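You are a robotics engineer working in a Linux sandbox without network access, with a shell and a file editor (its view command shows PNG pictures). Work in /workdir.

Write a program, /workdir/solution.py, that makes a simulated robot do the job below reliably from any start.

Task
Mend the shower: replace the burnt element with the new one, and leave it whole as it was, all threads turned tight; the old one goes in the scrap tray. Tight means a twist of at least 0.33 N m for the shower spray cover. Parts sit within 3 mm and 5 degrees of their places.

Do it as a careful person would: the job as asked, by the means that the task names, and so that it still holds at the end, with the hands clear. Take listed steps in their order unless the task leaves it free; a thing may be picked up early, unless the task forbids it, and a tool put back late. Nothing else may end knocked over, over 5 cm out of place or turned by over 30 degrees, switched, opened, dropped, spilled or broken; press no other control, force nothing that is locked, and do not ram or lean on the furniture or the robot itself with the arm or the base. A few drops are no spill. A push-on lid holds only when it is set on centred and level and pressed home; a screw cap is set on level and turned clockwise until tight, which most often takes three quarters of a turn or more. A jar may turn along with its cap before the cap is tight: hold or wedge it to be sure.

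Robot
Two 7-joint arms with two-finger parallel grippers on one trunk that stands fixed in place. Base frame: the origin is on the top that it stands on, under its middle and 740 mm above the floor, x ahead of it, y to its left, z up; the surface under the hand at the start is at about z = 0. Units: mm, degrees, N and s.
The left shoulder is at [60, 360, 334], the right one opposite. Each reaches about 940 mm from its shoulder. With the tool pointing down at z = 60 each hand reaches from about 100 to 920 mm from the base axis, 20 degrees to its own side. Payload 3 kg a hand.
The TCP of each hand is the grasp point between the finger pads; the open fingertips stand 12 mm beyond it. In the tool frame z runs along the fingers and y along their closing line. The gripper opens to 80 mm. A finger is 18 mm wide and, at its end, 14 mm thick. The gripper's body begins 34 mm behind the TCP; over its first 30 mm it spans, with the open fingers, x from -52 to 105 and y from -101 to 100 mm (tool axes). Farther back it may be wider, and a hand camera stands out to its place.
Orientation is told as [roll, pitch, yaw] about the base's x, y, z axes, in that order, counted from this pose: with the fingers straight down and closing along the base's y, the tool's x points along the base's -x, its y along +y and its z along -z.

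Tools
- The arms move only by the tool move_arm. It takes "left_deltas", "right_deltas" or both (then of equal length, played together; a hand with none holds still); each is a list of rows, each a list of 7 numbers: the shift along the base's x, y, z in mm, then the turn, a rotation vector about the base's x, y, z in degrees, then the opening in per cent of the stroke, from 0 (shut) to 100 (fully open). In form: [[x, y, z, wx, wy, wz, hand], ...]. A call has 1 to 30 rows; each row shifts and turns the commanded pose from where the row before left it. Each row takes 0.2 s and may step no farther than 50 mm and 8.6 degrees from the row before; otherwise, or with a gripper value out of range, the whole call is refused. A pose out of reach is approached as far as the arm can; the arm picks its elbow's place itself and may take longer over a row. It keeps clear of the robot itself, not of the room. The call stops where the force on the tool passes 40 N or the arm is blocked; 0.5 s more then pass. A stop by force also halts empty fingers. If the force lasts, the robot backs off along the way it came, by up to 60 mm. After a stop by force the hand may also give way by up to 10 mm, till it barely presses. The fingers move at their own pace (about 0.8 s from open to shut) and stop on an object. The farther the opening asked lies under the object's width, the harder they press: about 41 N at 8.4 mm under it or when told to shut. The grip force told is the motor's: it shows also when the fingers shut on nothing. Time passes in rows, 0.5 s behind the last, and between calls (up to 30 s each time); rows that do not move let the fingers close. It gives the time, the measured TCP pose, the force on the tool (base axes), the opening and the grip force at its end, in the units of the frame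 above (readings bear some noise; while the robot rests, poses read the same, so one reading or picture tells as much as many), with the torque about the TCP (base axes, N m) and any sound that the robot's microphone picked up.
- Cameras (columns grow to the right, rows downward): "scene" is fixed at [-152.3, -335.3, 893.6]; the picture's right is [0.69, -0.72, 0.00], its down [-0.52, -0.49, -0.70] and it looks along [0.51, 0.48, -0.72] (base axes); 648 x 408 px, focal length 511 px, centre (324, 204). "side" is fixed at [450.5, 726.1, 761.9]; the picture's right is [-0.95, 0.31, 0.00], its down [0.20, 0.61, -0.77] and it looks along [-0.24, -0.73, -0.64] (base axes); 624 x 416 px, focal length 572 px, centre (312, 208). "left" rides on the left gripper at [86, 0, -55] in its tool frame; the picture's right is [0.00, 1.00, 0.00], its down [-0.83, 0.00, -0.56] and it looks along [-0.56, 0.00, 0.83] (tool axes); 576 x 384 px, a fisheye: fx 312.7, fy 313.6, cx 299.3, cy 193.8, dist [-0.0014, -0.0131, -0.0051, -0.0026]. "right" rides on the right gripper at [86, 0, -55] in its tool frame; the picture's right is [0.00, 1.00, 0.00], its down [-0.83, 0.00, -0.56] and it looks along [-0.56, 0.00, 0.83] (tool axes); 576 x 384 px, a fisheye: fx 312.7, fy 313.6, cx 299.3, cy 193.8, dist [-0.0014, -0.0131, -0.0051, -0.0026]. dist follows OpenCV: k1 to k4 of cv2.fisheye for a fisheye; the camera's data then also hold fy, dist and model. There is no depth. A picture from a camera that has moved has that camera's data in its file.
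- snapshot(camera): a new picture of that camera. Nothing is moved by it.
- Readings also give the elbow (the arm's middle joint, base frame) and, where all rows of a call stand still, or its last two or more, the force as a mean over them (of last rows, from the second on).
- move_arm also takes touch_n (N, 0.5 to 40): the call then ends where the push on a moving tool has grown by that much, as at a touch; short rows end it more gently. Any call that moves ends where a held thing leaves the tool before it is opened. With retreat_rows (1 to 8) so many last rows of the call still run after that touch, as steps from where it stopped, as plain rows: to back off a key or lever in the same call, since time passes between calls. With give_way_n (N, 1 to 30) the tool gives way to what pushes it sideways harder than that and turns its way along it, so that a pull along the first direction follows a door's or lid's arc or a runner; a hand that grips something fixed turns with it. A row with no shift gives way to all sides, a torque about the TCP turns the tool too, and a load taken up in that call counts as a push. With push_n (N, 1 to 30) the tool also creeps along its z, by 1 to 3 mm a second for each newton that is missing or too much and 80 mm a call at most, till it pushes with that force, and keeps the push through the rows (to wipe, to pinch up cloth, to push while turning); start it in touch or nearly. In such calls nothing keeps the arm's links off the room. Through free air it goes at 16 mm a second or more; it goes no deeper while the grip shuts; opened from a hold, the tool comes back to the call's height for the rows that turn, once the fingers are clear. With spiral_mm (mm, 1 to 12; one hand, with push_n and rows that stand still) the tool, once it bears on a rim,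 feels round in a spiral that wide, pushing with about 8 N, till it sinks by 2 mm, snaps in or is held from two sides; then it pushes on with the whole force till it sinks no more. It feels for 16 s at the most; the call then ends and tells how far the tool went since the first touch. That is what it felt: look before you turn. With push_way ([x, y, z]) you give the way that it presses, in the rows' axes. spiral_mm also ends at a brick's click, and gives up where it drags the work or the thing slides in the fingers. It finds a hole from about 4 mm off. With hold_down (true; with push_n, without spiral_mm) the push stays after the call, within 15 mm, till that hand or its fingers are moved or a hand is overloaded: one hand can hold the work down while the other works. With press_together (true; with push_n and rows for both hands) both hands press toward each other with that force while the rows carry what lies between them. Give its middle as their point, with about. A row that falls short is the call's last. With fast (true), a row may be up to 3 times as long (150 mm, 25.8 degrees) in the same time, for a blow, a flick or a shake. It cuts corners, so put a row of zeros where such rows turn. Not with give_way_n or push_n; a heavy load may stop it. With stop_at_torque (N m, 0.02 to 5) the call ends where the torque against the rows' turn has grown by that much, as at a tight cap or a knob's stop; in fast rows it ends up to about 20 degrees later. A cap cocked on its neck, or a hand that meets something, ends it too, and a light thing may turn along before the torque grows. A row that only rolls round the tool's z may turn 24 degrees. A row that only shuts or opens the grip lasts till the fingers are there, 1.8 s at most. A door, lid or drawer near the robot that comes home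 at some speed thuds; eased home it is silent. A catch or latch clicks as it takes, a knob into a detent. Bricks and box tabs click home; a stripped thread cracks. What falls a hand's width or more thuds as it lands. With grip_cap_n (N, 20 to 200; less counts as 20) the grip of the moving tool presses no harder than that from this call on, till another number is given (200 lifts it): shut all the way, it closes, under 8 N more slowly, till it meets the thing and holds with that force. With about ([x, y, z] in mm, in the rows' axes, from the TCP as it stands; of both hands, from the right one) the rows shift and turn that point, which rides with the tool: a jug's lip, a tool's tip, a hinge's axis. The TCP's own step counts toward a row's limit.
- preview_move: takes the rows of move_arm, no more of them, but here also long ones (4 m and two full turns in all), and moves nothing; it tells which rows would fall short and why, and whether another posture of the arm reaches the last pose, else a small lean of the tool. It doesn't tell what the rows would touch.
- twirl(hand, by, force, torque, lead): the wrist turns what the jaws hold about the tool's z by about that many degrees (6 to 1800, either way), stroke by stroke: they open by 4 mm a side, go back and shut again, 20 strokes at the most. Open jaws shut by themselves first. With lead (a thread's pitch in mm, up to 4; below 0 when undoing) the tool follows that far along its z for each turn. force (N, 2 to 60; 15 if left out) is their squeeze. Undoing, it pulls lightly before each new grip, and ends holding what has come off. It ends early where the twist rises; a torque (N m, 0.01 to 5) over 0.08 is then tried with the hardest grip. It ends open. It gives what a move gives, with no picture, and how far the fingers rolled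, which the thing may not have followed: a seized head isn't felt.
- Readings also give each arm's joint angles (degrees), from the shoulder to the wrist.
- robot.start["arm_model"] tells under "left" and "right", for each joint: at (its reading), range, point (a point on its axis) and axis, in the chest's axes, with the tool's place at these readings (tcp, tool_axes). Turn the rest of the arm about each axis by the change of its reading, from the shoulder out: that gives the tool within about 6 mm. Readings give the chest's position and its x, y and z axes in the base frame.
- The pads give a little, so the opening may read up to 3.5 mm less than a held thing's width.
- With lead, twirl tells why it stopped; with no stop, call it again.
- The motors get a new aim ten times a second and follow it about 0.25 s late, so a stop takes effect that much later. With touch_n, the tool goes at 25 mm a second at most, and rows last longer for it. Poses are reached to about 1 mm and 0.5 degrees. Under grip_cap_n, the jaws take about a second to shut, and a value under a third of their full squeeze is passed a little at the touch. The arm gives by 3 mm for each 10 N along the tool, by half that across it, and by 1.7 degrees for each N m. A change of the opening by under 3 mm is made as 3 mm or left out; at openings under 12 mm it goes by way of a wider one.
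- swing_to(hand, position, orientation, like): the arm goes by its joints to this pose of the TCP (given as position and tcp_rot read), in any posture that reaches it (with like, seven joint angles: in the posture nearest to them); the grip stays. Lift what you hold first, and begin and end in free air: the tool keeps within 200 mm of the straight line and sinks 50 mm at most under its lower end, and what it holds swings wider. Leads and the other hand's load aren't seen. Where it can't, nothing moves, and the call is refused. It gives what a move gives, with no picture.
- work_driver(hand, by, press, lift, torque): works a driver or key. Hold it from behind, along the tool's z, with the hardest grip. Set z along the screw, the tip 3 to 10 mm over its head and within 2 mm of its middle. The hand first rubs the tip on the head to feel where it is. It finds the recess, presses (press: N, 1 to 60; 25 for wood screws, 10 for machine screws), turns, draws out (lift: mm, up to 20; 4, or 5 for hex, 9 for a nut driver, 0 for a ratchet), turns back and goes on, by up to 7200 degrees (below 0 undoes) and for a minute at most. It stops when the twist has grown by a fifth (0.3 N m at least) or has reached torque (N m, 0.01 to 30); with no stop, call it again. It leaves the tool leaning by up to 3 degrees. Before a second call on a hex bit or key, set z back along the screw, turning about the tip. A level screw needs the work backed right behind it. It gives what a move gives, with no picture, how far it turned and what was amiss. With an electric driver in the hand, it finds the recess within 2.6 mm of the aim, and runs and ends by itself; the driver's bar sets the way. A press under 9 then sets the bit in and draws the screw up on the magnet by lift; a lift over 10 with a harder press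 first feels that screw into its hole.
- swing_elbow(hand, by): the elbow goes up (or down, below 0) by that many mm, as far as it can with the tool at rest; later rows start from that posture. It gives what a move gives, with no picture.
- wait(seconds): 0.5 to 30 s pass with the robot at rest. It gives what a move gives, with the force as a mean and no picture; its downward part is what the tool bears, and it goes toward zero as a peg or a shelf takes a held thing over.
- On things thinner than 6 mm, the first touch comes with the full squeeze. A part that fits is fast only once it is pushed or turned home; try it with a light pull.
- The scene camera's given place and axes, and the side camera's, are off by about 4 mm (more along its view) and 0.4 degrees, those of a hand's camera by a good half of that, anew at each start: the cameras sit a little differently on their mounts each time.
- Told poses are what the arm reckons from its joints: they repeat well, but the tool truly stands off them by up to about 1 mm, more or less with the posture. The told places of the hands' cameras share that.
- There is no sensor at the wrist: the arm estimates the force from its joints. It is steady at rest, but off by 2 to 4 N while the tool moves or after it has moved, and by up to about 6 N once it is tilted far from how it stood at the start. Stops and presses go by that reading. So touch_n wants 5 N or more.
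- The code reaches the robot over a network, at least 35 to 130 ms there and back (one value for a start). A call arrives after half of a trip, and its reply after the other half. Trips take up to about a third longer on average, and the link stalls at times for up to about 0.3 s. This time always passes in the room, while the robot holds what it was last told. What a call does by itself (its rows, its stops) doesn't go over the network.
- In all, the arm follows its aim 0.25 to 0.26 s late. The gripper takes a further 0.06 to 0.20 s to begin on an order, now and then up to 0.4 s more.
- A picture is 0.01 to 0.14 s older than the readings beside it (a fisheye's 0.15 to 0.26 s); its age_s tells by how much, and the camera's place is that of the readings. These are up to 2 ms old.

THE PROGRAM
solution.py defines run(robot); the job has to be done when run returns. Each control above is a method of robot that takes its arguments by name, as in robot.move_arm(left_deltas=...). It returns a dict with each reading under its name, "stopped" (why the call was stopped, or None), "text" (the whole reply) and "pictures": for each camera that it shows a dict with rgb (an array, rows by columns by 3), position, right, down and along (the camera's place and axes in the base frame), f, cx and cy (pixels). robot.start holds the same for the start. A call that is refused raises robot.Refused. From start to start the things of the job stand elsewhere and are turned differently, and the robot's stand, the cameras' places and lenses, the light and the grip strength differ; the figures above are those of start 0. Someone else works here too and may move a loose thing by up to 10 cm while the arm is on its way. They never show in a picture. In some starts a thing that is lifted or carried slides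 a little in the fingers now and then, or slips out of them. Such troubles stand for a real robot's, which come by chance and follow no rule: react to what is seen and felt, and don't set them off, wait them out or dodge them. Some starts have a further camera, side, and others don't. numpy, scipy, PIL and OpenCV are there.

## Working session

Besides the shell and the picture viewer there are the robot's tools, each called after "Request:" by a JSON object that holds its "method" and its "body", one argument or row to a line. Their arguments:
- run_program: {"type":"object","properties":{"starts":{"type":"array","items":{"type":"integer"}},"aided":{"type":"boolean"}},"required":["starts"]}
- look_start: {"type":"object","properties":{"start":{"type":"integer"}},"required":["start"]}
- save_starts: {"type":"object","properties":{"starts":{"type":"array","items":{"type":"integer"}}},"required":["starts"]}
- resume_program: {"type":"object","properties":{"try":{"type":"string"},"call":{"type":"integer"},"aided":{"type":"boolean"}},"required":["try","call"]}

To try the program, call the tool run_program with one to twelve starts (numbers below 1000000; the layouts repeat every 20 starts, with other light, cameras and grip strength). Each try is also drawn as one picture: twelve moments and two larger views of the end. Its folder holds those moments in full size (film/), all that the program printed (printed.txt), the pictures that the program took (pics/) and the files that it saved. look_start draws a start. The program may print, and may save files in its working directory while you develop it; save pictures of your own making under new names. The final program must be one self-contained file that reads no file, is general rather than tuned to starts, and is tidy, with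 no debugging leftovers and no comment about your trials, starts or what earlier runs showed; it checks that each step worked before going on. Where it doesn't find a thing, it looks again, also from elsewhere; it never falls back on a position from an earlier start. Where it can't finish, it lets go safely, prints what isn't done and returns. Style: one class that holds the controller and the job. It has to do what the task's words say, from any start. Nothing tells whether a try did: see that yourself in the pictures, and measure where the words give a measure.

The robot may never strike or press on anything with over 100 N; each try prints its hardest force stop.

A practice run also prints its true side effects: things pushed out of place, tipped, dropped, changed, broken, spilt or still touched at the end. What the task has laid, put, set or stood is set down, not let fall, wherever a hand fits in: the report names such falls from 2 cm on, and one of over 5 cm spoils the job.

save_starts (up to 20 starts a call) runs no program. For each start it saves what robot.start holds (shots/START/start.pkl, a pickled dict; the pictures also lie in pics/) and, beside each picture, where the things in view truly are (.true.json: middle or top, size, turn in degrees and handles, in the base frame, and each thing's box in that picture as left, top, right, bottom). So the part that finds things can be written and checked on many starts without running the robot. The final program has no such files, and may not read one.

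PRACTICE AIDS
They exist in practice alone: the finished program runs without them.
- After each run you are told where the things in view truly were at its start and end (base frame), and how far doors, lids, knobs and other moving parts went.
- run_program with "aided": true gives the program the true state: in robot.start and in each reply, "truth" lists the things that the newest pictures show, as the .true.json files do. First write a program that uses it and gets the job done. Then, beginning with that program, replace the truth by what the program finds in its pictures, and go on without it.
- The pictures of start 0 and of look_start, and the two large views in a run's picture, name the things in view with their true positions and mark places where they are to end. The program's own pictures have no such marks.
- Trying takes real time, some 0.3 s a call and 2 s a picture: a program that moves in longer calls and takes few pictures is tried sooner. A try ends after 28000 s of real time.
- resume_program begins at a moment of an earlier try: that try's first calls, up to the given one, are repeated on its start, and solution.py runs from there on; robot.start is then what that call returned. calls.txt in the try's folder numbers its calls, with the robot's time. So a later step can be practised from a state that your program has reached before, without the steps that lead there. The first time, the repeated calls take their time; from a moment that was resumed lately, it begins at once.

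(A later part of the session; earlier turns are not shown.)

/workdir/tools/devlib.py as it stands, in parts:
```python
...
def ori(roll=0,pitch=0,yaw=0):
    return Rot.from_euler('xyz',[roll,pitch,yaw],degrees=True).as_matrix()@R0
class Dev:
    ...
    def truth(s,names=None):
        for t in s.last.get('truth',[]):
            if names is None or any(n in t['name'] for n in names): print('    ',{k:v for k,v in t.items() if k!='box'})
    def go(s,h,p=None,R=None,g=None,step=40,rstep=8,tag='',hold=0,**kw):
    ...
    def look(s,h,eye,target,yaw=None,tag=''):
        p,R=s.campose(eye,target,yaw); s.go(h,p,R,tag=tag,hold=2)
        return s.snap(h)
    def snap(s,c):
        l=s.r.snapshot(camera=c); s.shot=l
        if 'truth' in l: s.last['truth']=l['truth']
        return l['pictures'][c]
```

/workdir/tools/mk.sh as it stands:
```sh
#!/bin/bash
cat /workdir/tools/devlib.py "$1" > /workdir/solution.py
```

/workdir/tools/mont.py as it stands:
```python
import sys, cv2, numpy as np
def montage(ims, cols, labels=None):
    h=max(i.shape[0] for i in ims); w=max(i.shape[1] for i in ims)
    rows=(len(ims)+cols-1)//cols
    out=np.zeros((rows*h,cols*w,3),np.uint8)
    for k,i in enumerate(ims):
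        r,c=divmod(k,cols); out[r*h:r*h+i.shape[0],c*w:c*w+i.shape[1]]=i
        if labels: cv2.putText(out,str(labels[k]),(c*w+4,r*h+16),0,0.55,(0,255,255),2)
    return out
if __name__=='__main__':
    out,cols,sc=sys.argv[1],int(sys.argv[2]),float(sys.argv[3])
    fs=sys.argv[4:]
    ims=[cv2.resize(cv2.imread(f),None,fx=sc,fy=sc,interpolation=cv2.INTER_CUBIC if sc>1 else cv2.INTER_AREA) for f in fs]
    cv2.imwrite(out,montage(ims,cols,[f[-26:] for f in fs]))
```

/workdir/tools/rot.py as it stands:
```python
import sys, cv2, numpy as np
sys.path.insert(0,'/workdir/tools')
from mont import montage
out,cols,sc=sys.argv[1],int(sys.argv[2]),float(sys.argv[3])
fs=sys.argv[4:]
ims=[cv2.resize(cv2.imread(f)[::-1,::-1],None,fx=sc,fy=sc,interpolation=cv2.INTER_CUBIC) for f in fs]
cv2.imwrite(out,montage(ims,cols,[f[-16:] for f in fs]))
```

```bash
cd /workdir; cut -c1-200 runs/005_start1/printed.txt | sed "s/'size.*'yaw'/yaw/; s/J \[.*\] stop/stop/"; tail -3 runs/005_start1/calls.txt
```

```text
 t 2.2 left [401.0, 329.6, 330.9] [0.0, 0.0, -0.1] F [-0.2, -0.5, -1.3] T [0.19, -0.01, -0.15] w 80.1 0.0 stop None {}
 t 5.2 right [274.8, 0.5, 260.7] [-0.1, 0.0, 0.1] F [-0.9, -0.5, 0.2] T [0.12, -0.16, -0.06] w 80.1 0.1 stop None {}
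 t 6.8 right [274.6, 0.2, 146.7] [-0.1, 0.0, 0.1] F [0.0, -0.2, 0.0] T [-0.04, 0.0, -0.1] w 80.1 0.1 stop None {}
spin t 8.3 right [275.6, 0.2, 147.0] [-0.1, -0.1, -30.0] F [-0.5, 0.2, 0.4] T [0.08, -0.27, 0.11] w 80.1 0.0 stop None {}
 t 10.6 right [275.4, -0.7, 146.7] [-0.3, -0.1, -30.0] F [-0.8, -3.5, 1.6] T [-0.02, -0.09, -0.01] w 56.7 39.6 stop None {}
 t 11.7 right [275.4, -0.7, 146.7] [-0.3, -0.1, -30.0] F [-0.6, -3.5, -0.8] T [-0.02, -0.17, -0.02] w 56.7 39.8 stop None {}
spin t 13.7 right [274.8, 0.5, 147.0] [-0.3, 0.1, 59.9] F [-1.3, 0.1, -3.2] T [0.07, -0.15, 0.0] w 56.7 39.6 stop None {}
     {'name': 'shower spray cover', 'centre': [275.0, 0.0, 121.0], yaw: 0.0, 'tilt': 0, 'foot_top_z': [88.0, 155.0]}
spin t 15.9 right [273.8, 0.0, 147.7] [-0.2, 0.0, 150.4] F [-2.6, -0.4, -2.1] T [0.04, -0.03, -0.11] w 56.7 39.6 stop None {}
     {'name': 'shower spray cover', 'centre': [275.0, 0.0, 122.0], yaw: 91.0, 'tilt': 0, 'foot_top_z': [88.0, 155.0]}
spin t 18.0 right [274.0, -0.9, 148.1] [-0.2, -0.2, -119.8] F [-2.6, -3.4, -0.7] T [0.21, 0.22, -0.05] w 56.7 39.6 stop None {}
     {'name': 'shower spray cover', 'centre': [275.0, 0.0, 122.0], yaw: -180.0, 'tilt': 0, 'foot_top_z': [89.0, 156.0]}
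 t 19.4 right [274.0, -1.0, 148.2] [-0.2, -0.2, -119.9] F [-2.1, -1.2, -9.9] T [0.22, 0.19, -0.02] w 56.7 40.1 stop None {}
 t 20.4 right [274.0, -0.9, 148.1] [-0.2, -0.2, -119.9] F [-4.5, -4.7, 0.8] T [0.18, 0.29, -0.04] w 56.7 39.6 stop None {}
 t 23.1 right [274.0, -1.0, 148.1] [-0.3, -0.2, -119.8] F [0.3, 0.3, 0.2] T [0.1, -0.01, -0.04] w 75.7 0.2 stop None {}
spin t 26.8 right [275.2, 0.3, 148.3] [-0.1, 0.0, -29.9] F [-1.1, -0.2, 0.3] T [-0.05, -0.14, -0.03] w 75.7 0.0 stop None {}
 t 28.4 right [274.9, -0.4, 148.1] [-0.3, 0.0, -29.9] F [-2.1, -3.8, 1.5] T [0.02, -0.24, -0.01] w 56.7 39.7 stop None {}
 t 29.4 right [274.9, -0.4, 148.1] [-0.3, 0.0, -29.9] F [-1.3, -2.8, -1.9] T [0.01, -0.18, -0.05] w 56.7 39.7 stop None {}
spin t 31.5 right [274.8, -0.0, 148.6] [-0.2, 0.1, 60.4] F [-3.5, 0.3, -3.0] T [-0.06, -0.18, -0.06] w 56.7 39.8 stop None {}
     {'name': 'shower spray cover', 'centre': [275.0, 0.0, 123.0], yaw: -89.0, 'tilt': 0, 'foot_top_z': [89.0, 156.0]}
spin t 33.7 right [274.3, -0.2, 149.1] [-0.2, 0.0, 150.4] F [-1.8, -1.1, -3.6] T [0.18, 0.16, -0.01] w 56.7 39.5 stop None {}
     {'name': 'shower spray cover', 'centre': [275.0, 0.0, 123.0], yaw: 1.0, 'tilt': 0, 'foot_top_z': [90.0, 157.0]}
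spin t 35.8 right [274.3, -0.6, 149.7] [-0.3, -0.2, -119.8] F [-2.4, -3.9, -2.7] T [0.13, -0.03, -0.27] w 56.7 39.8 stop None {}
     {'name': 'shower spray cover', 'centre': [275.0, 0.0, 124.0], yaw: 91.0, 'tilt': 0, 'foot_top_z': [90.0, 157.0]}
 t 37.2 right [274.3, -0.6, 149.8] [-0.3, -0.2, -119.8] F [-1.4, -1.5, -11.3] T [0.15, -0.08, -0.19] w 56.7 39.9 stop None {}
 t 38.3 right [274.4, -0.6, 149.8] [-0.3, -0.2, -119.9] F [-4.0, -5.0, -0.5] T [0.11, 0.0, -0.22] w 56.7 39.3 stop None {}
 t 40.9 right [274.3, -0.6, 149.7] [-0.3, -0.2, -119.8] F [0.9, -0.3, -0.5] T [0.01, -0.04, -0.09] w 75.7 0.1 stop None {}
spin t 44.6 right [274.9, 0.1, 149.7] [-0.2, -0.1, -30.0] F [0.1, -1.0, -0.6] T [0.04, -0.01, 0.07] w 75.7 0.1 stop None {}
 t 46.4 right [274.7, -0.3, 149.6] [-0.3, -0.1, -30.0] F [-3.8, -4.4, 1.6] T [0.2, -0.01, 0.05] w 56.7 40.2 stop None {}
 t 47.4 right [274.7, -0.3, 149.6] [-0.3, -0.1, -30.0] F [0.0, -4.2, -2.1] T [0.2, -0.01, 0.07] w 56.7 40.2 stop None {}
spin t 49.5 right [274.6, 0.0, 150.1] [-0.2, 0.1, 60.0] F [-3.5, 1.3, -1.6] T [0.1, 0.12, -0.09] w 56.4 39.0 stop None {}
     {'name': 'shower spray cover', 'centre': [275.0, 0.0, 124.0], yaw: -179.0, 'tilt': 0, 'foot_top_z': [91.0, 158.0]}
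spin t 51.6 right [274.4, -0.2, 150.7] [0.0, 0.0, 150.0] F [-3.9, -2.4, -1.5] T [0.07, -0.15, -0.1] w 56.4 40.1 stop None {}
     {'name': 'shower spray cover', 'centre': [275.0, 0.0, 125.0], yaw: -89.0, 'tilt': 0, 'foot_top_z': [91.0, 158.0]}
spin t 53.8 right [274.5, -0.5, 151.2] [-0.1, -0.2, -120.2] F [-3.5, -2.6, -0.7] T [0.07, 0.09, -0.13] w 56.4 39.7 stop None {}
     {'name': 'shower spray cover', 'centre': [275.0, 0.0, 125.0], yaw: 1.0, 'tilt': 0, 'foot_top_z': [92.0, 159.0]}
 t 55.2 right [274.5, -0.5, 151.2] [-0.1, -0.3, -120.2] F [-2.8, -0.3, -10.0] T [0.09, 0.07, -0.16] w 56.4 39.7 stop None {}
 t 56.2 right [274.5, -0.5, 151.2] [-0.1, -0.3, -120.2] F [-5.5, -3.9, 1.1] T [0.0, 0.12, -0.17] w 56.4 39.6 stop None {}
 t 58.7 right [274.4, -0.5, 151.1] [-0.1, -0.3, -120.2] F [-0.1, 0.3, 0.4] T [0.04, 0.14, -0.14] w 76.4 0.1 stop None {}
spin t 62.4 right [275.5, 0.3, 150.5] [0.0, -0.1, -30.0] F [0.5, -0.1, 1.2] T [-0.01, -0.01, -0.08] w 76.4 0.1 stop None {}
 t 64.2 right [274.9, -0.7, 151.0] [-0.2, -0.1, -30.1] F [-1.4, -5.4, 2.8] T [0.15, -0.02, 0.14] w 56.7 40.2 stop None {}
 t 65.2 right [274.9, -0.7, 151.0] [-0.2, -0.1, -30.1] F [-1.0, -4.9, 0.0] T [0.17, -0.02, 0.13] w 56.7 39.7 stop None {}
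spin t 67.3 right [274.7, 0.2, 151.6] [-0.3, 0.1, 60.0] F [0.0, 0.3, -3.7] T [-0.05, -0.06, -0.18] w 56.7 40.3 stop None {}
     {'name': 'shower spray cover', 'centre': [275.0, 0.0, 126.0], yaw: 91.0, 'tilt': 0, 'foot_top_z': [92.0, 159.0]}
spin t 69.5 right [274.1, -0.0, 152.1] [-0.2, 0.0, 149.8] F [-3.7, 1.2, -5.4] T [-0.1, 0.03, -0.12] w 56.7 39.5 stop None {}
     {'name': 'shower spray cover', 'centre': [275.0, 0.0, 126.0], yaw: -179.0, 'tilt': 0, 'foot_top_z': [93.0, 160.0]}
spin t 71.7 right [274.4, -0.2, 153.1] [0.1, -0.2, -120.1] F [-2.5, -2.3, -0.8] T [0.04, -0.03, 0.01] w 56.4 39.5 stop None {}
     {'name': 'shower spray cover', 'centre': [275.0, 0.0, 127.0], yaw: -89.0, 'tilt': 0, 'foot_top_z': [93.0, 161.0]}
 t 73.0 right [275.7, -0.2, 156.2] [0.2, 0.1, -120.2] F [0.1, 0.1, -1.6] T [0.31, -0.17, -0.14] w 56.4 39.5 stop None {}
 t 75.1 right [275.4, 0.4, 176.3] [0.2, 0.0, -120.2] F [-0.2, 0.3, -0.2] T [-0.06, -0.08, -0.11] w 56.4 39.5 stop None {}
     {'name': 'new element', 'centre': [304.0, -244.0, 12.0], yaw: -52.0, 'tilt': 90, 'foot_top_z': [-2.0, 25.0]}
     {'name': 'shower spray cover', 'centre': [276.0, 1.0, 150.0], yaw: -89.0, 'tilt': 1, 'foot_top_z': [116.0, 185.0]}
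     {'name': 'scrap', 'top': [260.0, 185.0, 4.0], yaw: -90.0}
     {'name': 'scrap tray', 'centre': [260.0, 185.0, 15.0], yaw: -90.0, 'tilt': 0, 'foot_top_z': [0.0, 30.0]}
     {'name': 'electric shower leaflet', 'centre': [604.0, 23.0, 133.0], yaw: -91.0, 'tilt': 0, 'foot_top_z': [0.0, 265.0]}
 t 78.8 right [274.9, 0.2, 236.5] [0.2, 0.0, -120.2] F [0.0, -0.7, -0.8] T [0.22, 0.05, 0.12] w 56.7 39.8 stop None {}
     {'name': 'new element', 'centre': [304.0, -244.0, 12.0], yaw: -52.0, 'tilt': 90, 'foot_top_z': [-2.0, 25.0]}
     {'name': 'shower spray cover', 'centre': [276.0, 1.0, 210.0], yaw: -89.0, 'tilt': 1, 'foot_top_z': [176.0, 245.0]}
     {'name': 'scrap', 'top': [260.0, 185.0, 4.0], yaw: -90.0}
     {'name': 'scrap tray', 'centre': [260.0, 185.0, 15.0], yaw: -90.0, 'tilt': 0, 'foot_top_z': [0.0, 30.0]}
     {'name': 'electric shower leaflet', 'centre': [604.0, 23.0, 133.0], yaw: -91.0, 'tilt': 0, 'foot_top_z': [0.0, 265.0]}
52 78.8 s move_arm
53 79.0 s snapshot
54 79.1 s snapshot
```

```bash
cd /workdir; cat > exp/e5.py <<'EOF'
def run(robot):
    d=Dev(robot); h='right'; d.g[h]=0
    d.go(h,[420,-300,240],ori(0,0,-60))
    d.go(h,[420,-300,80],ori(0,0,0))
    d.go(h,[420,-300,50],touch_n=6)
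    d.go(h,g=100,hold=2)
    d.go(h,[420,-300,260])
    d.go(h,[275,0,220],hold=2); d.snap(h); d.truth()
    d.go(h,[275,0,170],hold=2); d.snap(h)
    d.look(h,[150,0,175],[275,0,120],0)
    d.look(h,[275,-130,175],[275,0,120],90)
    d.look(h,[275,-130,150],[275,0,110],90)
    d.go(h,[275,0,220],ori(0,0,0),hold=2)
EOF
tools/mk.sh exp/e5.py
```

```text
(no output)
```

Request:
{"method": "resume_program", "body": {
  "try": "005_start1",
  "call": 54,
  "aided": true
}}

```text
start 1: the program ran to its end; ended at 104 s after 16 calls; force stops 0; side effects: none; picture: runs/006_start1/film.png
truly, at the start (base frame, mm): new element middle [304.0, -244.0, 12.0], turned -52.0 degrees; shower spray cover middle [275.0, 0.0, 121.0], turned -90.0 degrees; scrap top [260.0, 185.0, 4.0], turned -90.0 degrees; electric shower leaflet middle [604.0, 23.0, 133.0], turned -91.0 degrees; scrap tray middle [260.0, 185.0, 15.0], turned -90.0 degrees
truly, at the end (base frame, mm): red shower seal middle [275.0, 0.0, 113.0], turned -90.0 degrees; shower strainer middle [276.0, 1.0, 138.0], turned -90.0 degrees; new element middle [304.0, -244.0, 12.0], turned -52.0 degrees; blue heating chamber middle [275.0, 0.0, 113.0], turned -90.0 degrees; shower spray cover middle [394.0, -250.0, 34.0], turned -35.0 degrees; scrap top [260.0, 185.0, 4.0], turned -90.0 degrees; scrap tray middle [260.0, 185.0, 15.0], turned -90.0 degrees; electric shower leaflet middle [604.0, 23.0, 133.0], turned -91.0 degrees
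eard': 'thud'}
 t 89.5 right [385.2, -228.8, 418.4] [-0.4, -0.1, -73.6] F [0.0, -1.1, -0.3] T [0.11, 0.04, -0.09] w 79.6 0.0 J [113.8, -85.5, -46.7, 134.5, -53.2, 115.9, -207.6] stop None {}
 t 92.3 right [240.5, 70.9, 378.5] [-0.4, -0.3, -73.8] F [-0.1, -1.6, 0.0] T [0.23, -0.1, -0.06] w 79.6 0.0 J [155.0, -58.0, -64.5, 124.2, -49.5, 90.5, -179.5] stop None {}
     {'name': 'red shower seal', 'centre': [275.0, 0.0, 113.0], 'size': [55.0, 55.0, 8.0], 'yaw': -90.0, 'tilt': 0, 'foot_top_z': [109.0, 117.0]}
     {'name': 'shower strainer', 'centre': [276.0, 1.0, 138.0], 'size': [50.0, 50.0, 11.0], 'yaw': -90.0, 'tilt': 0, 'foot_top_z': [132.0, 143.0]}
     {'name': 'new element', 'centre': [304.0, -244.0, 12.0], 'size': [23.0, 23.0, 47.0], 'yaw': -52.0, 'tilt': 90, 'foot_top_z': [-2.0, 25.0]}
     {'name': 'blue heating chamber', 'centre': [275.0, 0.0, 113.0], 'size': [54.0, 54.0, 55.0], 'yaw': -90.0, 'tilt': 0, 'foot_top_z': [85.0, 140.0]}
     {'name': 'shower spray cover', 'centre': [394.0, -250.0, 34.0], 'size': [101.0, 101.0, 67.0], 'yaw': -35.0, 'tilt': 0, 'foot_top_z': [0.0, 67.0]}
     {'name': 'scrap', 'top': [260.0, 185.0, 4.0], 'size': [114.0, 94.0], 'yaw': -90.0}
     {'name': 'scrap tray', 'centre': [260.0, 185.0, 15.0], 'size': [120.0, 100.0, 30.0], 'yaw': -90.0, 'tilt': 0, 'foot_top_z': [0.0, 30.0]}
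     {'name': 'electric shower leaflet', 'centre': [604.0, 23.0, 133.0], 'size': [420.0, 193.0, 265.0], 'yaw': -91.0, 'tilt': 0, 'foot_top_z': [0.0, 265.0]}
 t 93.9 right [240.8, 71.2, 329.0] [-0.4, -0.3, -73.7] F [0.7, -0.3, 0.0] T [0.21, 0.15, -0.12] w 79.6 0.1 J [154.8, -59.2, -69.2, 129.0, -53.3, 85.4, -178.3] stop None {}
 t 96.1 right [217.6, 71.3, 332.6] [30.8, -8.9, -76.5] F [0.2, -1.1, -0.2] T [0.08, -0.1, -0.09] w 79.6 0.0 J [146.5, -34.4, -57.7, 137.2, -62.0, 79.4, -168.9] stop None {}
 t 98.4 right [229.4, 57.0, 332.5] [31.1, -8.7, -29.5] F [0.7, -2.4, 0.1] T [0.34, 0.1, 0.21] w 79.6 0.1 J [146.9, -73.8, -61.5, 150.5, -88.9, 81.1, -208.9] stop None {'right hand out of reach, approached as far as the arm can': 'row 7 (row 7: joint 7 at its end (1 is at the shoulder); short by 3.0 mm and 6.0 degrees)'}
 t 99.8 right [229.7, 56.4, 318.2] [36.2, -5.9, -30.3] F [-0.1, -1.4, 0.4] T [0.25, 0.19, 0.2] w 79.6 0.0 J [143.8, -75.8, -64.4, 154.5, -96.1, 75.9, -205.5] stop None {}
 t 104.3 right [229.4, 84.3, 377.0] [0.4, -22.6, -110.9] F [-0.7, 0.1, 1.7] T [0.01, -0.2, 0.04] w 79.6 0.1 J [162.9, -11.3, -88.8, 108.7, -8.8, 94.3, -171.6] stop None {}
```

```bash
cd /workdir; cat > tools/pr.sh <<'EOF'
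#!/bin/bash
R=$(ls -d /workdir/runs/* | tail -1); [ -n "$1" ] && R=/workdir/runs/$1
echo $R; grep -v "leaflet\|'scrap" $R/printed.txt | cut -c1-${W:-330} | sed "s/J \[[^]]*\] stop/stop/; s/stop None {}//"; tail -1 $R/calls.txt; ls $R/pics | grep png | tr '\n' ' '
EOF
chmod +x tools/pr.sh; tools/pr.sh; P=runs/006_start1/pics;  python3 tools/rot.py v/a.png 2 1.6 $(ls $P/0*_right.png | tail -5 | sed -n '1,3p;5p')
```

```text
/workdir/runs/006_start1
 t 82.3 right [386.9, -230.6, 241.4] [-0.3, -0.1, -74.2] F [-1.0, -0.7, -0.8] T [-0.01, 0.0, -0.11] w 56.7 39.6 stop None {'right hand out of reach, approached as far as the arm can': 'row 7 (row 7: joint 2, 7 at its end (1 is at the shoulder); short by 4.0 mm and 1.0 degrees)
 t 83.9 right [386.3, -228.4, 238.8] [-0.3, -0.2, -73.7] F [-0.4, -0.6, 0.5] T [0.06, 0.08, 0.02] w 56.7 39.8 stop None {'right hand out of reach, approached as far as the arm can': 'row 1 (row 1: joint 2, 7 at its end (1 is at the shoulder); short by 19.0 mm and 7.0 degrees)'
 t 85.9 right [385.2, -227.0, 209.0] [-0.4, -0.1, -74.1] F [-0.3, -0.4, 0.7] T [0.09, 0.0, -0.15] w 56.7 39.7 
 t 87.5 right [385.2, -226.9, 209.0] [-0.6, -0.6, -74.1] F [-0.1, -0.9, 1.7] T [0.18, -0.11, 0.02] w 79.6 0.0 stop None {'heard': 'thud'}
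 t 89.5 right [385.2, -228.8, 418.4] [-0.4, -0.1, -73.6] F [0.0, -1.1, -0.3] T [0.11, 0.04, -0.09] w 79.6 0.0 
 t 92.3 right [240.5, 70.9, 378.5] [-0.4, -0.3, -73.8] F [-0.1, -1.6, 0.0] T [0.23, -0.1, -0.06] w 79.6 0.0 
     {'name': 'red shower seal', 'centre': [275.0, 0.0, 113.0], 'size': [55.0, 55.0, 8.0], 'yaw': -90.0, 'tilt': 0, 'foot_top_z': [109.0, 117.0]}
     {'name': 'shower strainer', 'centre': [276.0, 1.0, 138.0], 'size': [50.0, 50.0, 11.0], 'yaw': -90.0, 'tilt': 0, 'foot_top_z': [132.0, 143.0]}
     {'name': 'new element', 'centre': [304.0, -244.0, 12.0], 'size': [23.0, 23.0, 47.0], 'yaw': -52.0, 'tilt': 90, 'foot_top_z': [-2.0, 25.0]}
     {'name': 'blue heating chamber', 'centre': [275.0, 0.0, 113.0], 'size': [54.0, 54.0, 55.0], 'yaw': -90.0, 'tilt': 0, 'foot_top_z': [85.0, 140.0]}
     {'name': 'shower spray cover', 'centre': [394.0, -250.0, 34.0], 'size': [101.0, 101.0, 67.0], 'yaw': -35.0, 'tilt': 0, 'foot_top_z': [0.0, 67.0]}
 t 93.9 right [240.8, 71.2, 329.0] [-0.4, -0.3, -73.7] F [0.7, -0.3, 0.0] T [0.21, 0.15, -0.12] w 79.6 0.1 
 t 96.1 right [217.6, 71.3, 332.6] [30.8, -8.9, -76.5] F [0.2, -1.1, -0.2] T [0.08, -0.1, -0.09] w 79.6 0.0 
 t 98.4 right [229.4, 57.0, 332.5] [31.1, -8.7, -29.5] F [0.7, -2.4, 0.1] T [0.34, 0.1, 0.21] w 79.6 0.1 stop None {'right hand out of reach, approached as far as the arm can': 'row 7 (row 7: joint 7 at its end (1 is at the shoulder); short by 3.0 mm and 6.0 degrees)'}
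 t 99.8 right [229.7, 56.4, 318.2] [36.2, -5.9, -30.3] F [-0.1, -1.4, 0.4] T [0.25, 0.19, 0.2] w 79.6 0.0 
 t 104.3 right [229.4, 84.3, 377.0] [0.4, -22.6, -110.9] F [-0.7, 0.1, 1.7] T [0.01, -0.2, 0.04] w 79.6 0.1 
70 104.3 s move_arm
068_side.png 077_right.png 080_right.png 082_right.png 084_right.png 087_right.png 
```

View /workdir/v/a.png

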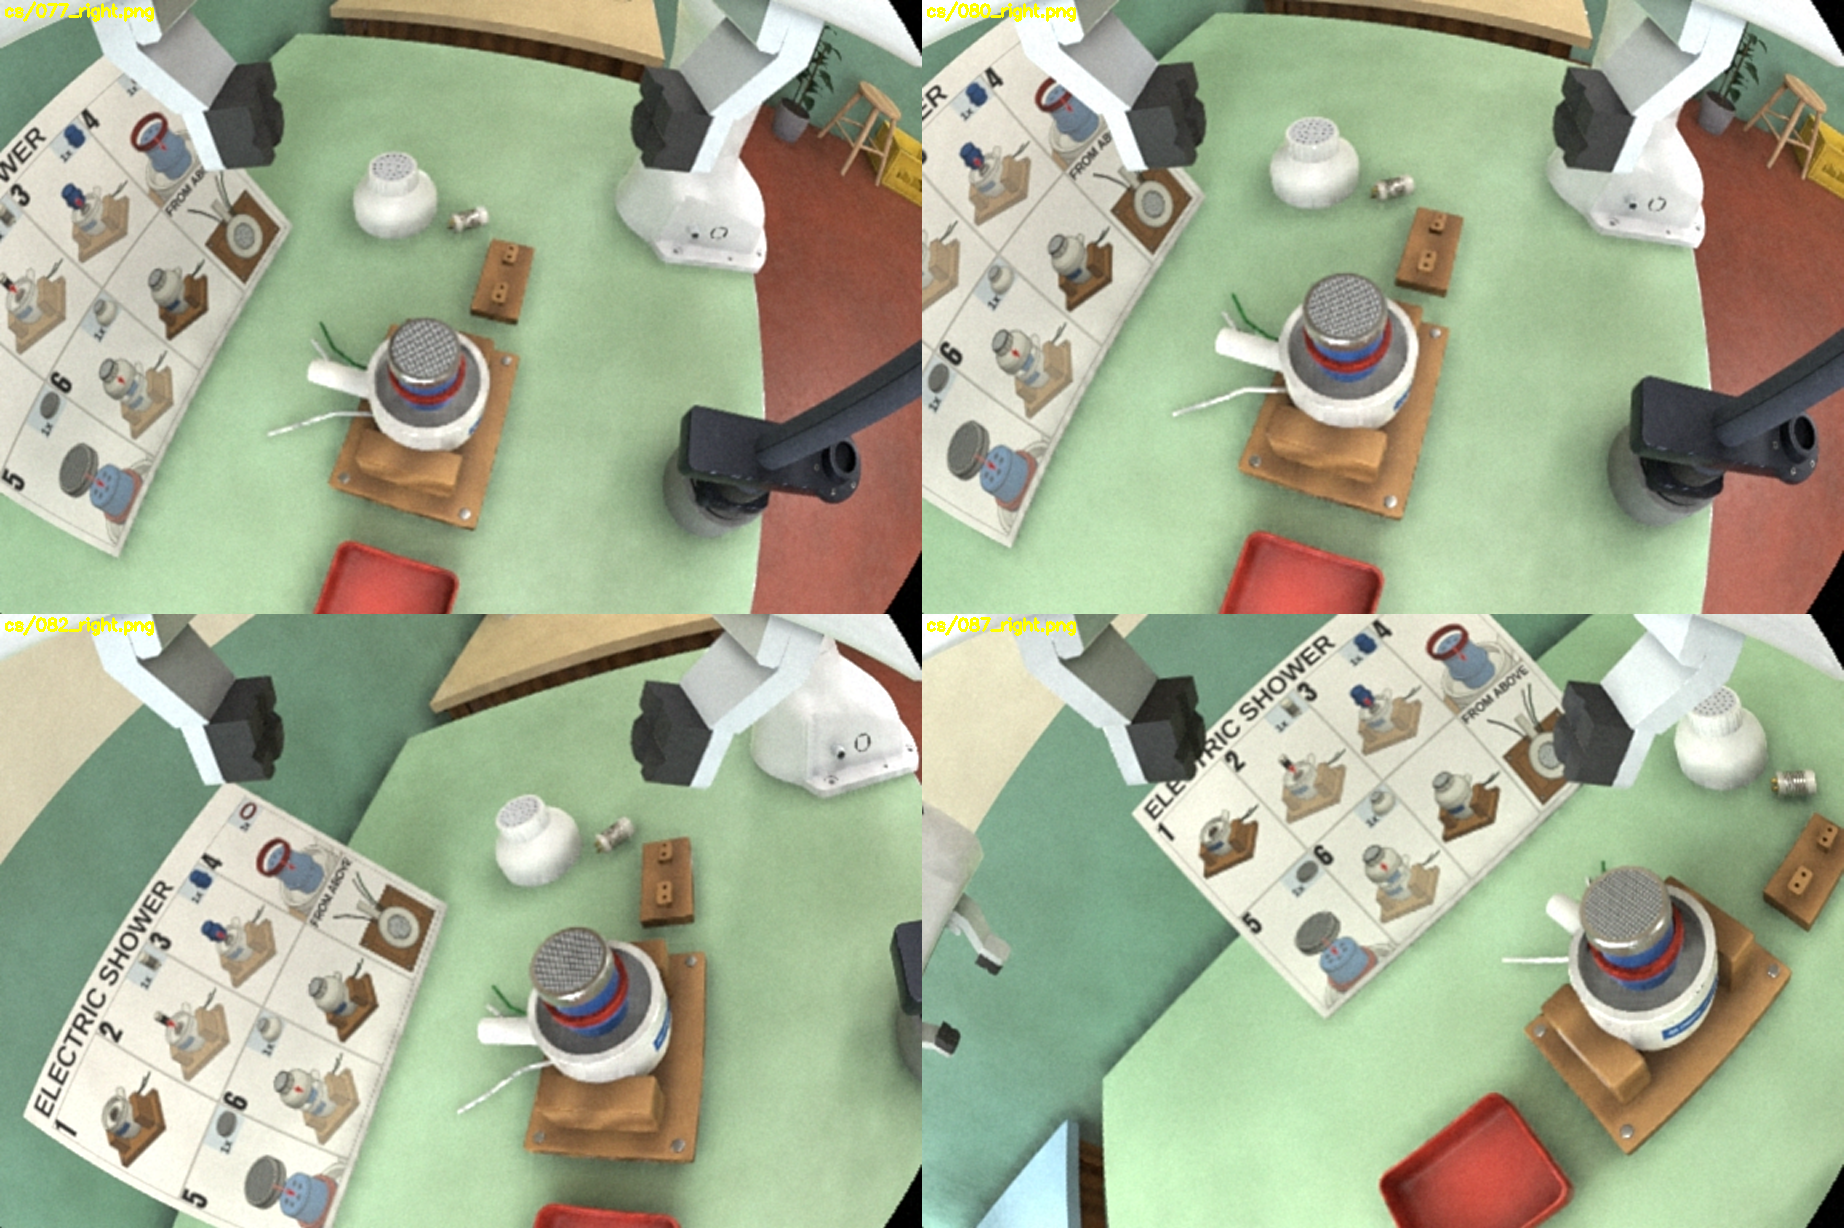

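```bash
cd /workdir; ls runs; cat > tools/kin.py <<'EOF'
import numpy as np, pickle
from scipy.spatial.transform import Rotation as Rot
for i in (0,1,7,17):
    d=pickle.load(open(f'/workdir/shots/{i}/start.pkl','rb'))
    for h in ('left','right'):
        m=d['arm_model'][h]
        # take the model back to zero angles
        P=np.array(m['point']);A=np.array(m['axis']);q=np.array(m['at']);tcp=np.array(m['tcp']);T=np.array(m['tool_axes'])
        for j in range(7):
            R=Rot.from_rotvec(-A[j]/np.linalg.norm(A[j])*q[j],degrees=True).as_matrix()
            P[j+1:]=(P[j+1:]-P[j])@R.T+P[j]; A[j+1:]=A[j+1:]@R.T; tcp=R@(tcp-P[j])+P[j]; T=T@R.T
        print(i,h,np.round(P,1).tolist(),np.round(A,2).tolist(),tcp.round(1),T.round(2).tolist())
EOF
python3 tools/kin.py
```

```text
002_start1
003_start1
004_start1
005_start1
006_start1
0 left [[60.0, 360.0, 0.0], [60.0, 360.0, 0.0], [60.0, 360.0, 316.1], [142.5, 360.0, 316.0], [60.0, 360.0, 700.0], [60.0, 360.0, 700.0], [-27.9, 360.0, 807.0]] [[0.0, 0.0, -1.0], [0.0, 1.0, 0.0], [-0.0, -0.0, -1.0], [0.0, 1.0, 0.0], [-0.0, 0.0, -1.0], [0.0, 1.0, 0.0], [-0.0, 0.0, -1.0]] [-27.9 360.  907. ] [[1.0, -0.0, -0.0], [0.0, 1.0, 0.0], [0.0, -0.0, 1.0]]
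0 right [[60.0, -360.0, 0.0], [60.0, -360.0, 0.0], [60.0, -360.0, 316.0], [142.5, -360.0, 316.1], [60.0, -360.0, 700.1], [60.0, -360.0, 700.1], [-28.0, -360.0, 807.2]] [[0.0, 0.0, 1.0], [0.0, 1.0, 0.0], [0.0, 0.0, 1.0], [0.0, 1.0, 0.0], [0.0, -0.0, 1.0], [0.0, 1.0, 0.0], [0.0, -0.0, 1.0]] [ -28.  -360.   907.2] [[1.0, 0.0, -0.0], [-0.0, 1.0, 0.0], [0.0, -0.0, 1.0]]
1 left [[60.0, 360.0, 0.0], [60.0, 360.0, 0.0], [60.0, 360.0, 316.1], [142.5, 360.0, 316.0], [60.0, 360.0, 700.0], [60.0, 360.0, 700.0], [-28.1, 359.9, 807.0]] [[0.0, 0.0, -1.0], [-0.0, 1.0, 0.0], [0.0, 0.0, -1.0], [-0.0, 1.0, 0.0], [0.0, 0.0, -1.0], [-0.0, 1.0, 0.0], [0.0, 0.0, -1.0]] [-28.  359.9 907. ] [[1.0, 0.0, 0.0], [-0.0, 1.0, 0.0], [-0.0, -0.0, 1.0]]
1 right [[60.0, -360.0, 0.0], [60.0, -360.0, 0.0], [60.0, -360.0, 316.0], [142.5, -360.0, 316.0], [59.9, -360.0, 700.0], [59.9, -360.0, 700.0], [-28.1, -360.0, 807.0]] [[0.0, 0.0, 1.0], [0.0, 1.0, 0.0], [-0.0, 0.0, 1.0], [0.0, 1.0, -0.0], [-0.0, 0.0, 1.0], [0.0, 1.0, -0.0], [-0.0, 0.0, 1.0]] [ -28.1 -360.   907. ] [[1.0, -0.0, 0.0], [0.0, 1.0, -0.0], [-0.0, 0.0, 1.0]]
7 left [[60.0, 360.0, 0.0], [60.0, 360.0, 0.0], [60.0, 360.0, 316.0], [142.5, 360.0, 316.0], [60.0, 360.0, 700.1], [60.0, 360.0, 700.1], [-28.0, 360.0, 807.0]] [[0.0, 0.0, -1.0], [-0.0, 1.0, 0.0], [-0.0, 0.0, -1.0], [-0.0, 1.0, -0.0], [-0.0, -0.0, -1.0], [-0.0, 1.0, -0.0], [-0.0, 0.0, -1.0]] [-28. 360. 907.] [[1.0, 0.0, -0.0], [-0.0, 1.0, 0.0], [0.0, -0.0, 1.0]]
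7 right [[60.0, -360.0, 0.0], [60.0, -360.0, 0.0], [60.0, -360.0, 316.0], [142.6, -360.0, 316.0], [60.1, -360.0, 699.9], [60.1, -360.0, 699.9], [-27.9, -360.0, 806.9]] [[0.0, 0.0, 1.0], [0.0, 1.0, 0.0], [0.0, -0.0, 1.0], [-0.0, 1.0, -0.0], [0.0, 0.0, 1.0], [-0.0, 1.0, -0.0], [-0.0, 0.0, 1.0]] [ -27.9 -359.9  906.9] [[1.0, 0.0, 0.0], [-0.0, 1.0, -0.0], [-0.0, 0.0, 1.0]]
17 left [[60.0, 360.0, 0.0], [60.0, 360.0, 0.0], [60.0, 360.0, 316.0], [142.5, 360.0, 316.0], [60.0, 360.0, 700.0], [60.0, 360.0, 700.0], [-28.0, 360.0, 807.0]] [[0.0, 0.0, -1.0], [0.0, 1.0, 0.0], [-0.0, 0.0, -1.0], [0.0, 1.0, 0.0], [0.0, 0.0, -1.0], [-0.0, 1.0, 0.0], [0.0, 0.0, -1.0]] [-28. 360. 907.] [[1.0, -0.0, 0.0], [0.0, 1.0, 0.0], [-0.0, -0.0, 1.0]]
17 right [[60.0, -360.0, 0.0], [60.0, -360.0, 0.0], [60.0, -360.0, 316.1], [142.5, -360.0, 316.0], [60.0, -359.9, 699.9], [60.0, -359.9, 699.9], [-27.9, -359.9, 806.9]] [[0.0, 0.0, 1.0], [-0.0, 1.0, 0.0], [0.0, 0.0, 1.0], [-0.0, 1.0, -0.0], [0.0, 0.0, 1.0], [-0.0, 1.0, -0.0], [-0.0, 0.0, 1.0]] [ -28.  -360.   906.9] [[1.0, 0.0, 0.0], [-0.0, 1.0, -0.0], [-0.0, 0.0, 1.0]]
```

```bash
cd /workdir; cat > tools/devlib.py <<'EOF'
import numpy as np, cv2, json
from scipy.spatial.transform import Rotation as Rot
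R0=np.diag([-1.,1.,-1.])
def ori(roll=0,pitch=0,yaw=0):
    return Rot.from_euler('xyz',[roll,pitch,yaw],degrees=True).as_matrix()@R0
class Dev:
    def __init__(s,robot):
        s.r=robot; s.last=robot.start; s.p={}; s.e={}
        for h in('left','right'): s.sync(h)
        s.g={h:0 if s.last[h+'_grasp_force']>8 else min(100,s.last[h+'_gripper_width']/0.8) for h in('left','right')}
    def sync(s,h):
        s.p[h]=np.array(s.last[h+'_position'],float); e=np.array(s.last[h+'_tcp_rot'],float)
        az=np.degrees(np.arctan2(s.p[h][1]-(360 if h=='left' else -360),s.p[h][0]-60)); j7=s.last[h+'_joint angles'][6]
        y=az+(j7 if h=='left' else -j7); e[2]+=360*round((y-e[2])/360); s.e[h]=e
    def show(s,h,tag=''):
        l=s.last
        print(tag,'t',l['t'],h[0],l[h+'_position'],l[h+'_tcp_rot'],'F',l[h+'_wrist_force'],'T',l[h+'_ft_torque'],'w',l[h+'_gripper_width'],l[h+'_grasp_force'],'J',[round(x) for x in l[h+'_joint angles']],'stop',l['stopped'] and l['stopped'][:110],{k:v for k,v in l.items() if not k.startswith(('left_','right_','chest','stopped')) and 'joints allow' not in k and k not in('t','text','pictures','truth','arm_model')})
    def truth(s,names=None):
        for t in s.last.get('truth',[]):
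            if names is None or any(n in t['name'] for n in names): print('    ',t['name'],*[v for k,v in t.items() if k not in('box','name')])
    def go(s,h,p=None,e=None,g=None,step=40,rstep=8,tag='',hold=0,dp=None,**kw):
        p0,e0=s.p[h],s.e[h]
        p=p0 if p is None else np.array(p,float); e=e0 if e is None else np.array(e,float)
        if dp is not None: p=p+dp
        if g is not None: s.g[h]=g
        if np.allclose(p,p0) and np.allclose(e[:2],0) and np.allclose(e0[:2],0) and rstep==8: rstep=22
        n=max(1,int(np.ceil(max(np.linalg.norm(p-p0)/step,np.linalg.norm(e-e0)/rstep))))
        Rs=[ori(*(e0+(e-e0)*i/n)) for i in range(n+1)]
        rows=[[*((p-p0)/n),*Rot.from_matrix(Rs[i+1]@Rs[i].T).as_rotvec(degrees=True),s.g[h]] for i in range(n)]+[[0,0,0,0,0,0,s.g[h]]]*hold
        rows=[[float(x) for x in r] for r in rows]
        s.p[h]=p; s.e[h]=e
        for i in range(0,len(rows),30):
            s.last=s.r.move_arm(**{h+'_deltas':rows[i:i+30]},**kw)
            if s.last['stopped'] or 'out of reach' in s.last['text']:
                s.sync(h); break
        if 'push_n' in kw or 'give_way_n' in kw: s.sync(h)
        s.show(h,tag)
        if 'out of reach' in s.last['text']: raise SystemExit('reach')
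        return s.last
    def campose(s,eye,target,yaw=None):
        eye=np.array(eye,float); a=np.array(target,float)-eye; a/=np.linalg.norm(a)
        if yaw is None: yaw=np.degrees(np.arctan2(a[1],a[0]))
        e=[0,np.degrees(np.arcsin(-a[2]))-55.8,yaw]
        return eye-ori(*e)@np.array([86,0,-55.]),e
    def look(s,h,eye,target,yaw=None,tag=''):
        p,e=s.campose(eye,target,yaw); s.go(h,p,e,tag=tag,hold=2)
        return s.snap(h)
    def snap(s,c):
        l=s.r.snapshot(camera=c); s.shot=l
        if 'truth' in l: s.last['truth']=l['truth']
        return l['pictures'][c]
EOF
cat > exp/e6.py <<'EOF'
def run(robot):
    d=Dev(robot); h='right'
    d.go(h,e=[0,0,0])
    d.go(h,[430,-300,240])
    d.go(h,[430,-300,80])
    d.go(h,[430,-300,50],touch_n=6)
    d.go(h,g=100,hold=2)
    d.go(h,[430,-300,260])
    d.go(h,[275,0,220],hold=2); d.snap(h); d.truth()
    d.go(h,[275,0,170],hold=2); d.snap(h)
    d.look(h,[275,-140,175],[275,0,120],90)
    d.look(h,[275,-150,130],[275,0,100],90)
    d.go(h,[275,-30,200],[0,0,90],hold=2)
    d.go(h,[275,0,200],[0,0,90],hold=2); d.snap(h)
    d.go(h,[275,0,135],[0,0,90],hold=2); d.snap(h)
    d.go(h,[275,0,90],touch_n=6,hold=2); d.snap(h); d.truth()
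EOF
tools/mk.sh exp/e6.py
```

```text
(no output)
```

Request:
{"method": "resume_program", "body": {
  "try": "005_start1",
  "call": 54,
  "aided": true
}}

```text
start 1: the program ran to its end; ended at 112 s after 21 calls; force stops 1, the hardest at 40 N; side effects: none; picture: runs/007_start1/film.png
truly, at the start (base frame, mm): new element middle [304.0, -244.0, 12.0], turned -52.0 degrees; shower spray cover middle [275.0, 0.0, 121.0], turned -90.0 degrees; scrap top [260.0, 185.0, 4.0], turned -90.0 degrees; electric shower leaflet middle [604.0, 23.0, 133.0], turned -91.0 degrees; scrap tray middle [260.0, 185.0, 15.0], turned -90.0 degrees
truly, at the end (base frame, mm): red shower seal middle [275.0, 0.0, 113.0], turned -90.0 degrees; shower strainer middle [276.0, 1.0, 138.0], turned -90.0 degrees; blue heating chamber middle [275.0, 0.0, 113.0], turned -90.0 degrees; shower spray cover middle [431.0, -301.0, 34.0], turned 32.0 degrees; scrap top [260.0, 185.0, 4.0], turned -90.0 degrees; scrap tray middle [260.0, 185.0, 15.0], turned -90.0 degrees; electric shower leaflet middle [604.0, 23.0, 133.0], turned -91.0 degrees
0.4, 0.1, 0.1] F [-0.3, -1.0, 1.4] T [0.2, 0.19, -0.12] w 79.8 0.0 J [-3, -26, 64, 149, 31, 48, 36] stop None {}
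     red shower seal [275.0, 0.0, 113.0] [55.0, 55.0, 8.0] -90.0 0 [109.0, 117.0]
     shower strainer [276.0, 1.0, 138.0] [50.0, 50.0, 11.0] -90.0 0 [132.0, 143.0]
     new element [304.0, -244.0, 12.0] [23.0, 23.0, 47.0] -52.0 90 [-2.0, 25.0]
     blue heating chamber [275.0, 0.0, 113.0] [54.0, 54.0, 55.0] -90.0 0 [85.0, 140.0]
     shower spray cover [431.0, -301.0, 34.0] [101.0, 101.0, 67.0] 32.0 0 [0.0, 67.0]
     scrap [260.0, 185.0, 4.0] [114.0, 94.0] -90.0
     scrap tray [260.0, 185.0, 15.0] [120.0, 100.0, 30.0] -90.0 0 [0.0, 30.0]
     electric shower leaflet [604.0, 23.0, 133.0] [420.0, 193.0, 265.0] -91.0 0 [0.0, 265.0]
 t 99.3 r [274.9, -0.3, 170.2] [-0.4, 0.1, 0.2] F [-0.3, -0.7, 1.4] T [0.08, -0.11, -0.02] w 79.8 0.2 J [-13, -17, 76, 151, 28, 37, 39] stop None {}
 t 103.1 r [275.1, -37.8, 178.1] [-0.2, -34.5, 90.0] F [1.8, -1.4, -0.8] T [0.35, 0.4, 0.17] w 79.8 0.0 J [52, -13, 8, 163, 92, 18, -117] stop None {}
 t 104.7 r [274.4, -50.2, 151.2] [-0.2, -44.8, 90.1] F [1.4, -2.1, 1.3] T [0.19, 0.34, 0.35] w 79.8 0.0 J [48, -9, 4, 164, 115, 29, -146] stop None {}
 t 107.1 r [274.7, -29.4, 200.3] [0.0, 0.0, 90.2] F [-0.7, -0.6, -0.6] T [0.08, -0.11, -0.05] w 79.8 0.0 J [30, -15, 29, 156, 12, 38, -42] stop None {}
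 t 108.4 r [274.5, 0.5, 200.4] [0.0, 0.0, 90.2] F [-1.3, 0.0, 0.7] T [-0.05, -0.21, -0.13] w 79.8 0.1 J [29, -11, 31, 151, 9, 38, -38] stop None {}
 t 109.9 r [274.5, 0.0, 135.4] [0.0, 0.0, 90.2] F [0.0, -0.4, 1.5] T [0.18, 0.11, -0.23] w 79.8 0.0 J [27, 1, 32, 153, -1, 26, -30] stop None {}
 t 112.0 r [274.5, 0.8, 109.0] [0.0, 0.0, 90.2] F [-0.1, 0.3, 2.9] T [0.08, 0.03, -0.07] w 79.6 0.0 J [27, 6, 30, 153, -8, 22, -25] stop stopped in row 2 (right hand): the force on the tool passed its limit at 40 N (the readings are from after the {'stops so far': '1, the hardest at 40 N'}
     red shower seal [275.0, 0.0, 113.0] [55.0, 55.0, 8.0] -90.0 0 [109.0, 117.0]
     shower strainer [276.0, 1.0, 138.0] [50.0, 50.0, 11.0] -90.0 0 [132.0, 143.0]
     blue heating chamber [275.0, 0.0, 113.0] [54.0, 54.0, 55.0] -90.0 0 [85.0, 140.0]
     shower spray cover [431.0, -301.0, 34.0] [101.0, 101.0, 67.0] 32.0 0 [0.0, 67.0]
     scrap [260.0, 185.0, 4.0] [114.0, 94.0] -90.0
     scrap tray [260.0, 185.0, 15.0] [120.0, 100.0, 30.0] -90.0 0 [0.0, 30.0]
     electric shower leaflet [604.0, 23.0, 133.0] [420.0, 193.0, 265.0] -91.0 0 [0.0, 265.0]
```

```bash
cd /workdir; tools/pr.sh; P=$(ls -d runs/* | tail -1)/pics;  python3 tools/rot.py v/a.png 2 1.4 $(ls $P/0*_right.png | tail -7 | sed -n '2,4p;7p')
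```

```text
/workdir/runs/007_start1
 t 85.8 r [275.3, 0.1, 236.3] [-0.2, -0.2, 0.3] F [-0.5, -0.3, 0.0] T [0.12, -0.08, -0.09] w 56.7 39.7 
 t 88.4 r [430.3, -300.9, 240.0] [-0.3, 0.1, 0.2] F [-0.5, -0.6, 0.8] T [0.3, -0.1, 0.06] w 56.7 39.9 
 t 89.8 r [430.2, -300.4, 79.8] [-0.3, 0.1, 0.2] F [-0.2, -0.5, 1.3] T [-0.16, 0.0, 0.13] w 56.4 39.9 
 t 91.6 r [430.8, -300.6, 59.7] [-0.3, 0.1, 0.2] F [-0.5, -0.6, 0.3] T [0.13, -0.14, -0.09] w 56.7 40.1 stop stopped in row 1 (right hand): the force on the tool changed by as much as was asked; the commanded pose now l {}
 t 93.1 r [430.8, -300.7, 59.7] [-0.3, 0.1, 0.2] F [0.0, -0.5, 0.9] T [0.09, -0.09, -0.09] w 79.8 0.0 
 t 94.9 r [428.7, -299.3, 260.4] [-0.3, 0.0, 0.2] F [-0.6, -0.1, 0.6] T [0.07, -0.14, -0.01] w 79.8 0.0 
 t 97.8 r [274.2, -0.4, 220.5] [-0.4, 0.1, 0.1] F [-0.3, -1.0, 1.4] T [0.2, 0.19, -0.12] w 79.8 0.0 
     red shower seal [275.0, 0.0, 113.0] [55.0, 55.0, 8.0] -90.0 0 [109.0, 117.0]
     shower strainer [276.0, 1.0, 138.0] [50.0, 50.0, 11.0] -90.0 0 [132.0, 143.0]
     new element [304.0, -244.0, 12.0] [23.0, 23.0, 47.0] -52.0 90 [-2.0, 25.0]
     blue heating chamber [275.0, 0.0, 113.0] [54.0, 54.0, 55.0] -90.0 0 [85.0, 140.0]
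     shower spray cover [431.0, -301.0, 34.0] [101.0, 101.0, 67.0] 32.0 0 [0.0, 67.0]
     scrap [260.0, 185.0, 4.0] [114.0, 94.0] -90.0
     scrap tray [260.0, 185.0, 15.0] [120.0, 100.0, 30.0] -90.0 0 [0.0, 30.0]
 t 99.3 r [274.9, -0.3, 170.2] [-0.4, 0.1, 0.2] F [-0.3, -0.7, 1.4] T [0.08, -0.11, -0.02] w 79.8 0.2 
 t 103.1 r [275.1, -37.8, 178.1] [-0.2, -34.5, 90.0] F [1.8, -1.4, -0.8] T [0.35, 0.4, 0.17] w 79.8 0.0 
 t 104.7 r [274.4, -50.2, 151.2] [-0.2, -44.8, 90.1] F [1.4, -2.1, 1.3] T [0.19, 0.34, 0.35] w 79.8 0.0 
 t 107.1 r [274.7, -29.4, 200.3] [0.0, 0.0, 90.2] F [-0.7, -0.6, -0.6] T [0.08, -0.11, -0.05] w 79.8 0.0 
 t 108.4 r [274.5, 0.5, 200.4] [0.0, 0.0, 90.2] F [-1.3, 0.0, 0.7] T [-0.05, -0.21, -0.13] w 79.8 0.1 
 t 109.9 r [274.5, 0.0, 135.4] [0.0, 0.0, 90.2] F [0.0, -0.4, 1.5] T [0.18, 0.11, -0.23] w 79.8 0.0 
 t 112.0 r [274.5, 0.8, 109.0] [0.0, 0.0, 90.2] F [-0.1, 0.3, 2.9] T [0.08, 0.03, -0.07] w 79.6 0.0 stop stopped in row 2 (right hand): the force on the tool passed its limit at 40 N (the readings are from after the {'stops so far': '1, the hardest at 40 N'}
     red shower seal [275.0, 0.0, 113.0] [55.0, 55.0, 8.0] -90.0 0 [109.0, 117.0]
     shower strainer [276.0, 1.0, 138.0] [50.0, 50.0, 11.0] -90.0 0 [132.0, 143.0]
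     blue heating chamber [275.0, 0.0, 113.0] [54.0, 54.0, 55.0] -90.0 0 [85.0, 140.0]
     shower spray cover [431.0, -301.0, 34.0] [101.0, 101.0, 67.0] 32.0 0 [0.0, 67.0]
     scrap [260.0, 185.0, 4.0] [114.0, 94.0] -90.0
     scrap tray [260.0, 185.0, 15.0] [120.0, 100.0, 30.0] -90.0 0 [0.0, 30.0]
75 112.2 s snapshot
069_side.png 080_right.png 082_right.png 085_right.png 087_right.png 090_right.png 093_right.png 095_right.png 
```

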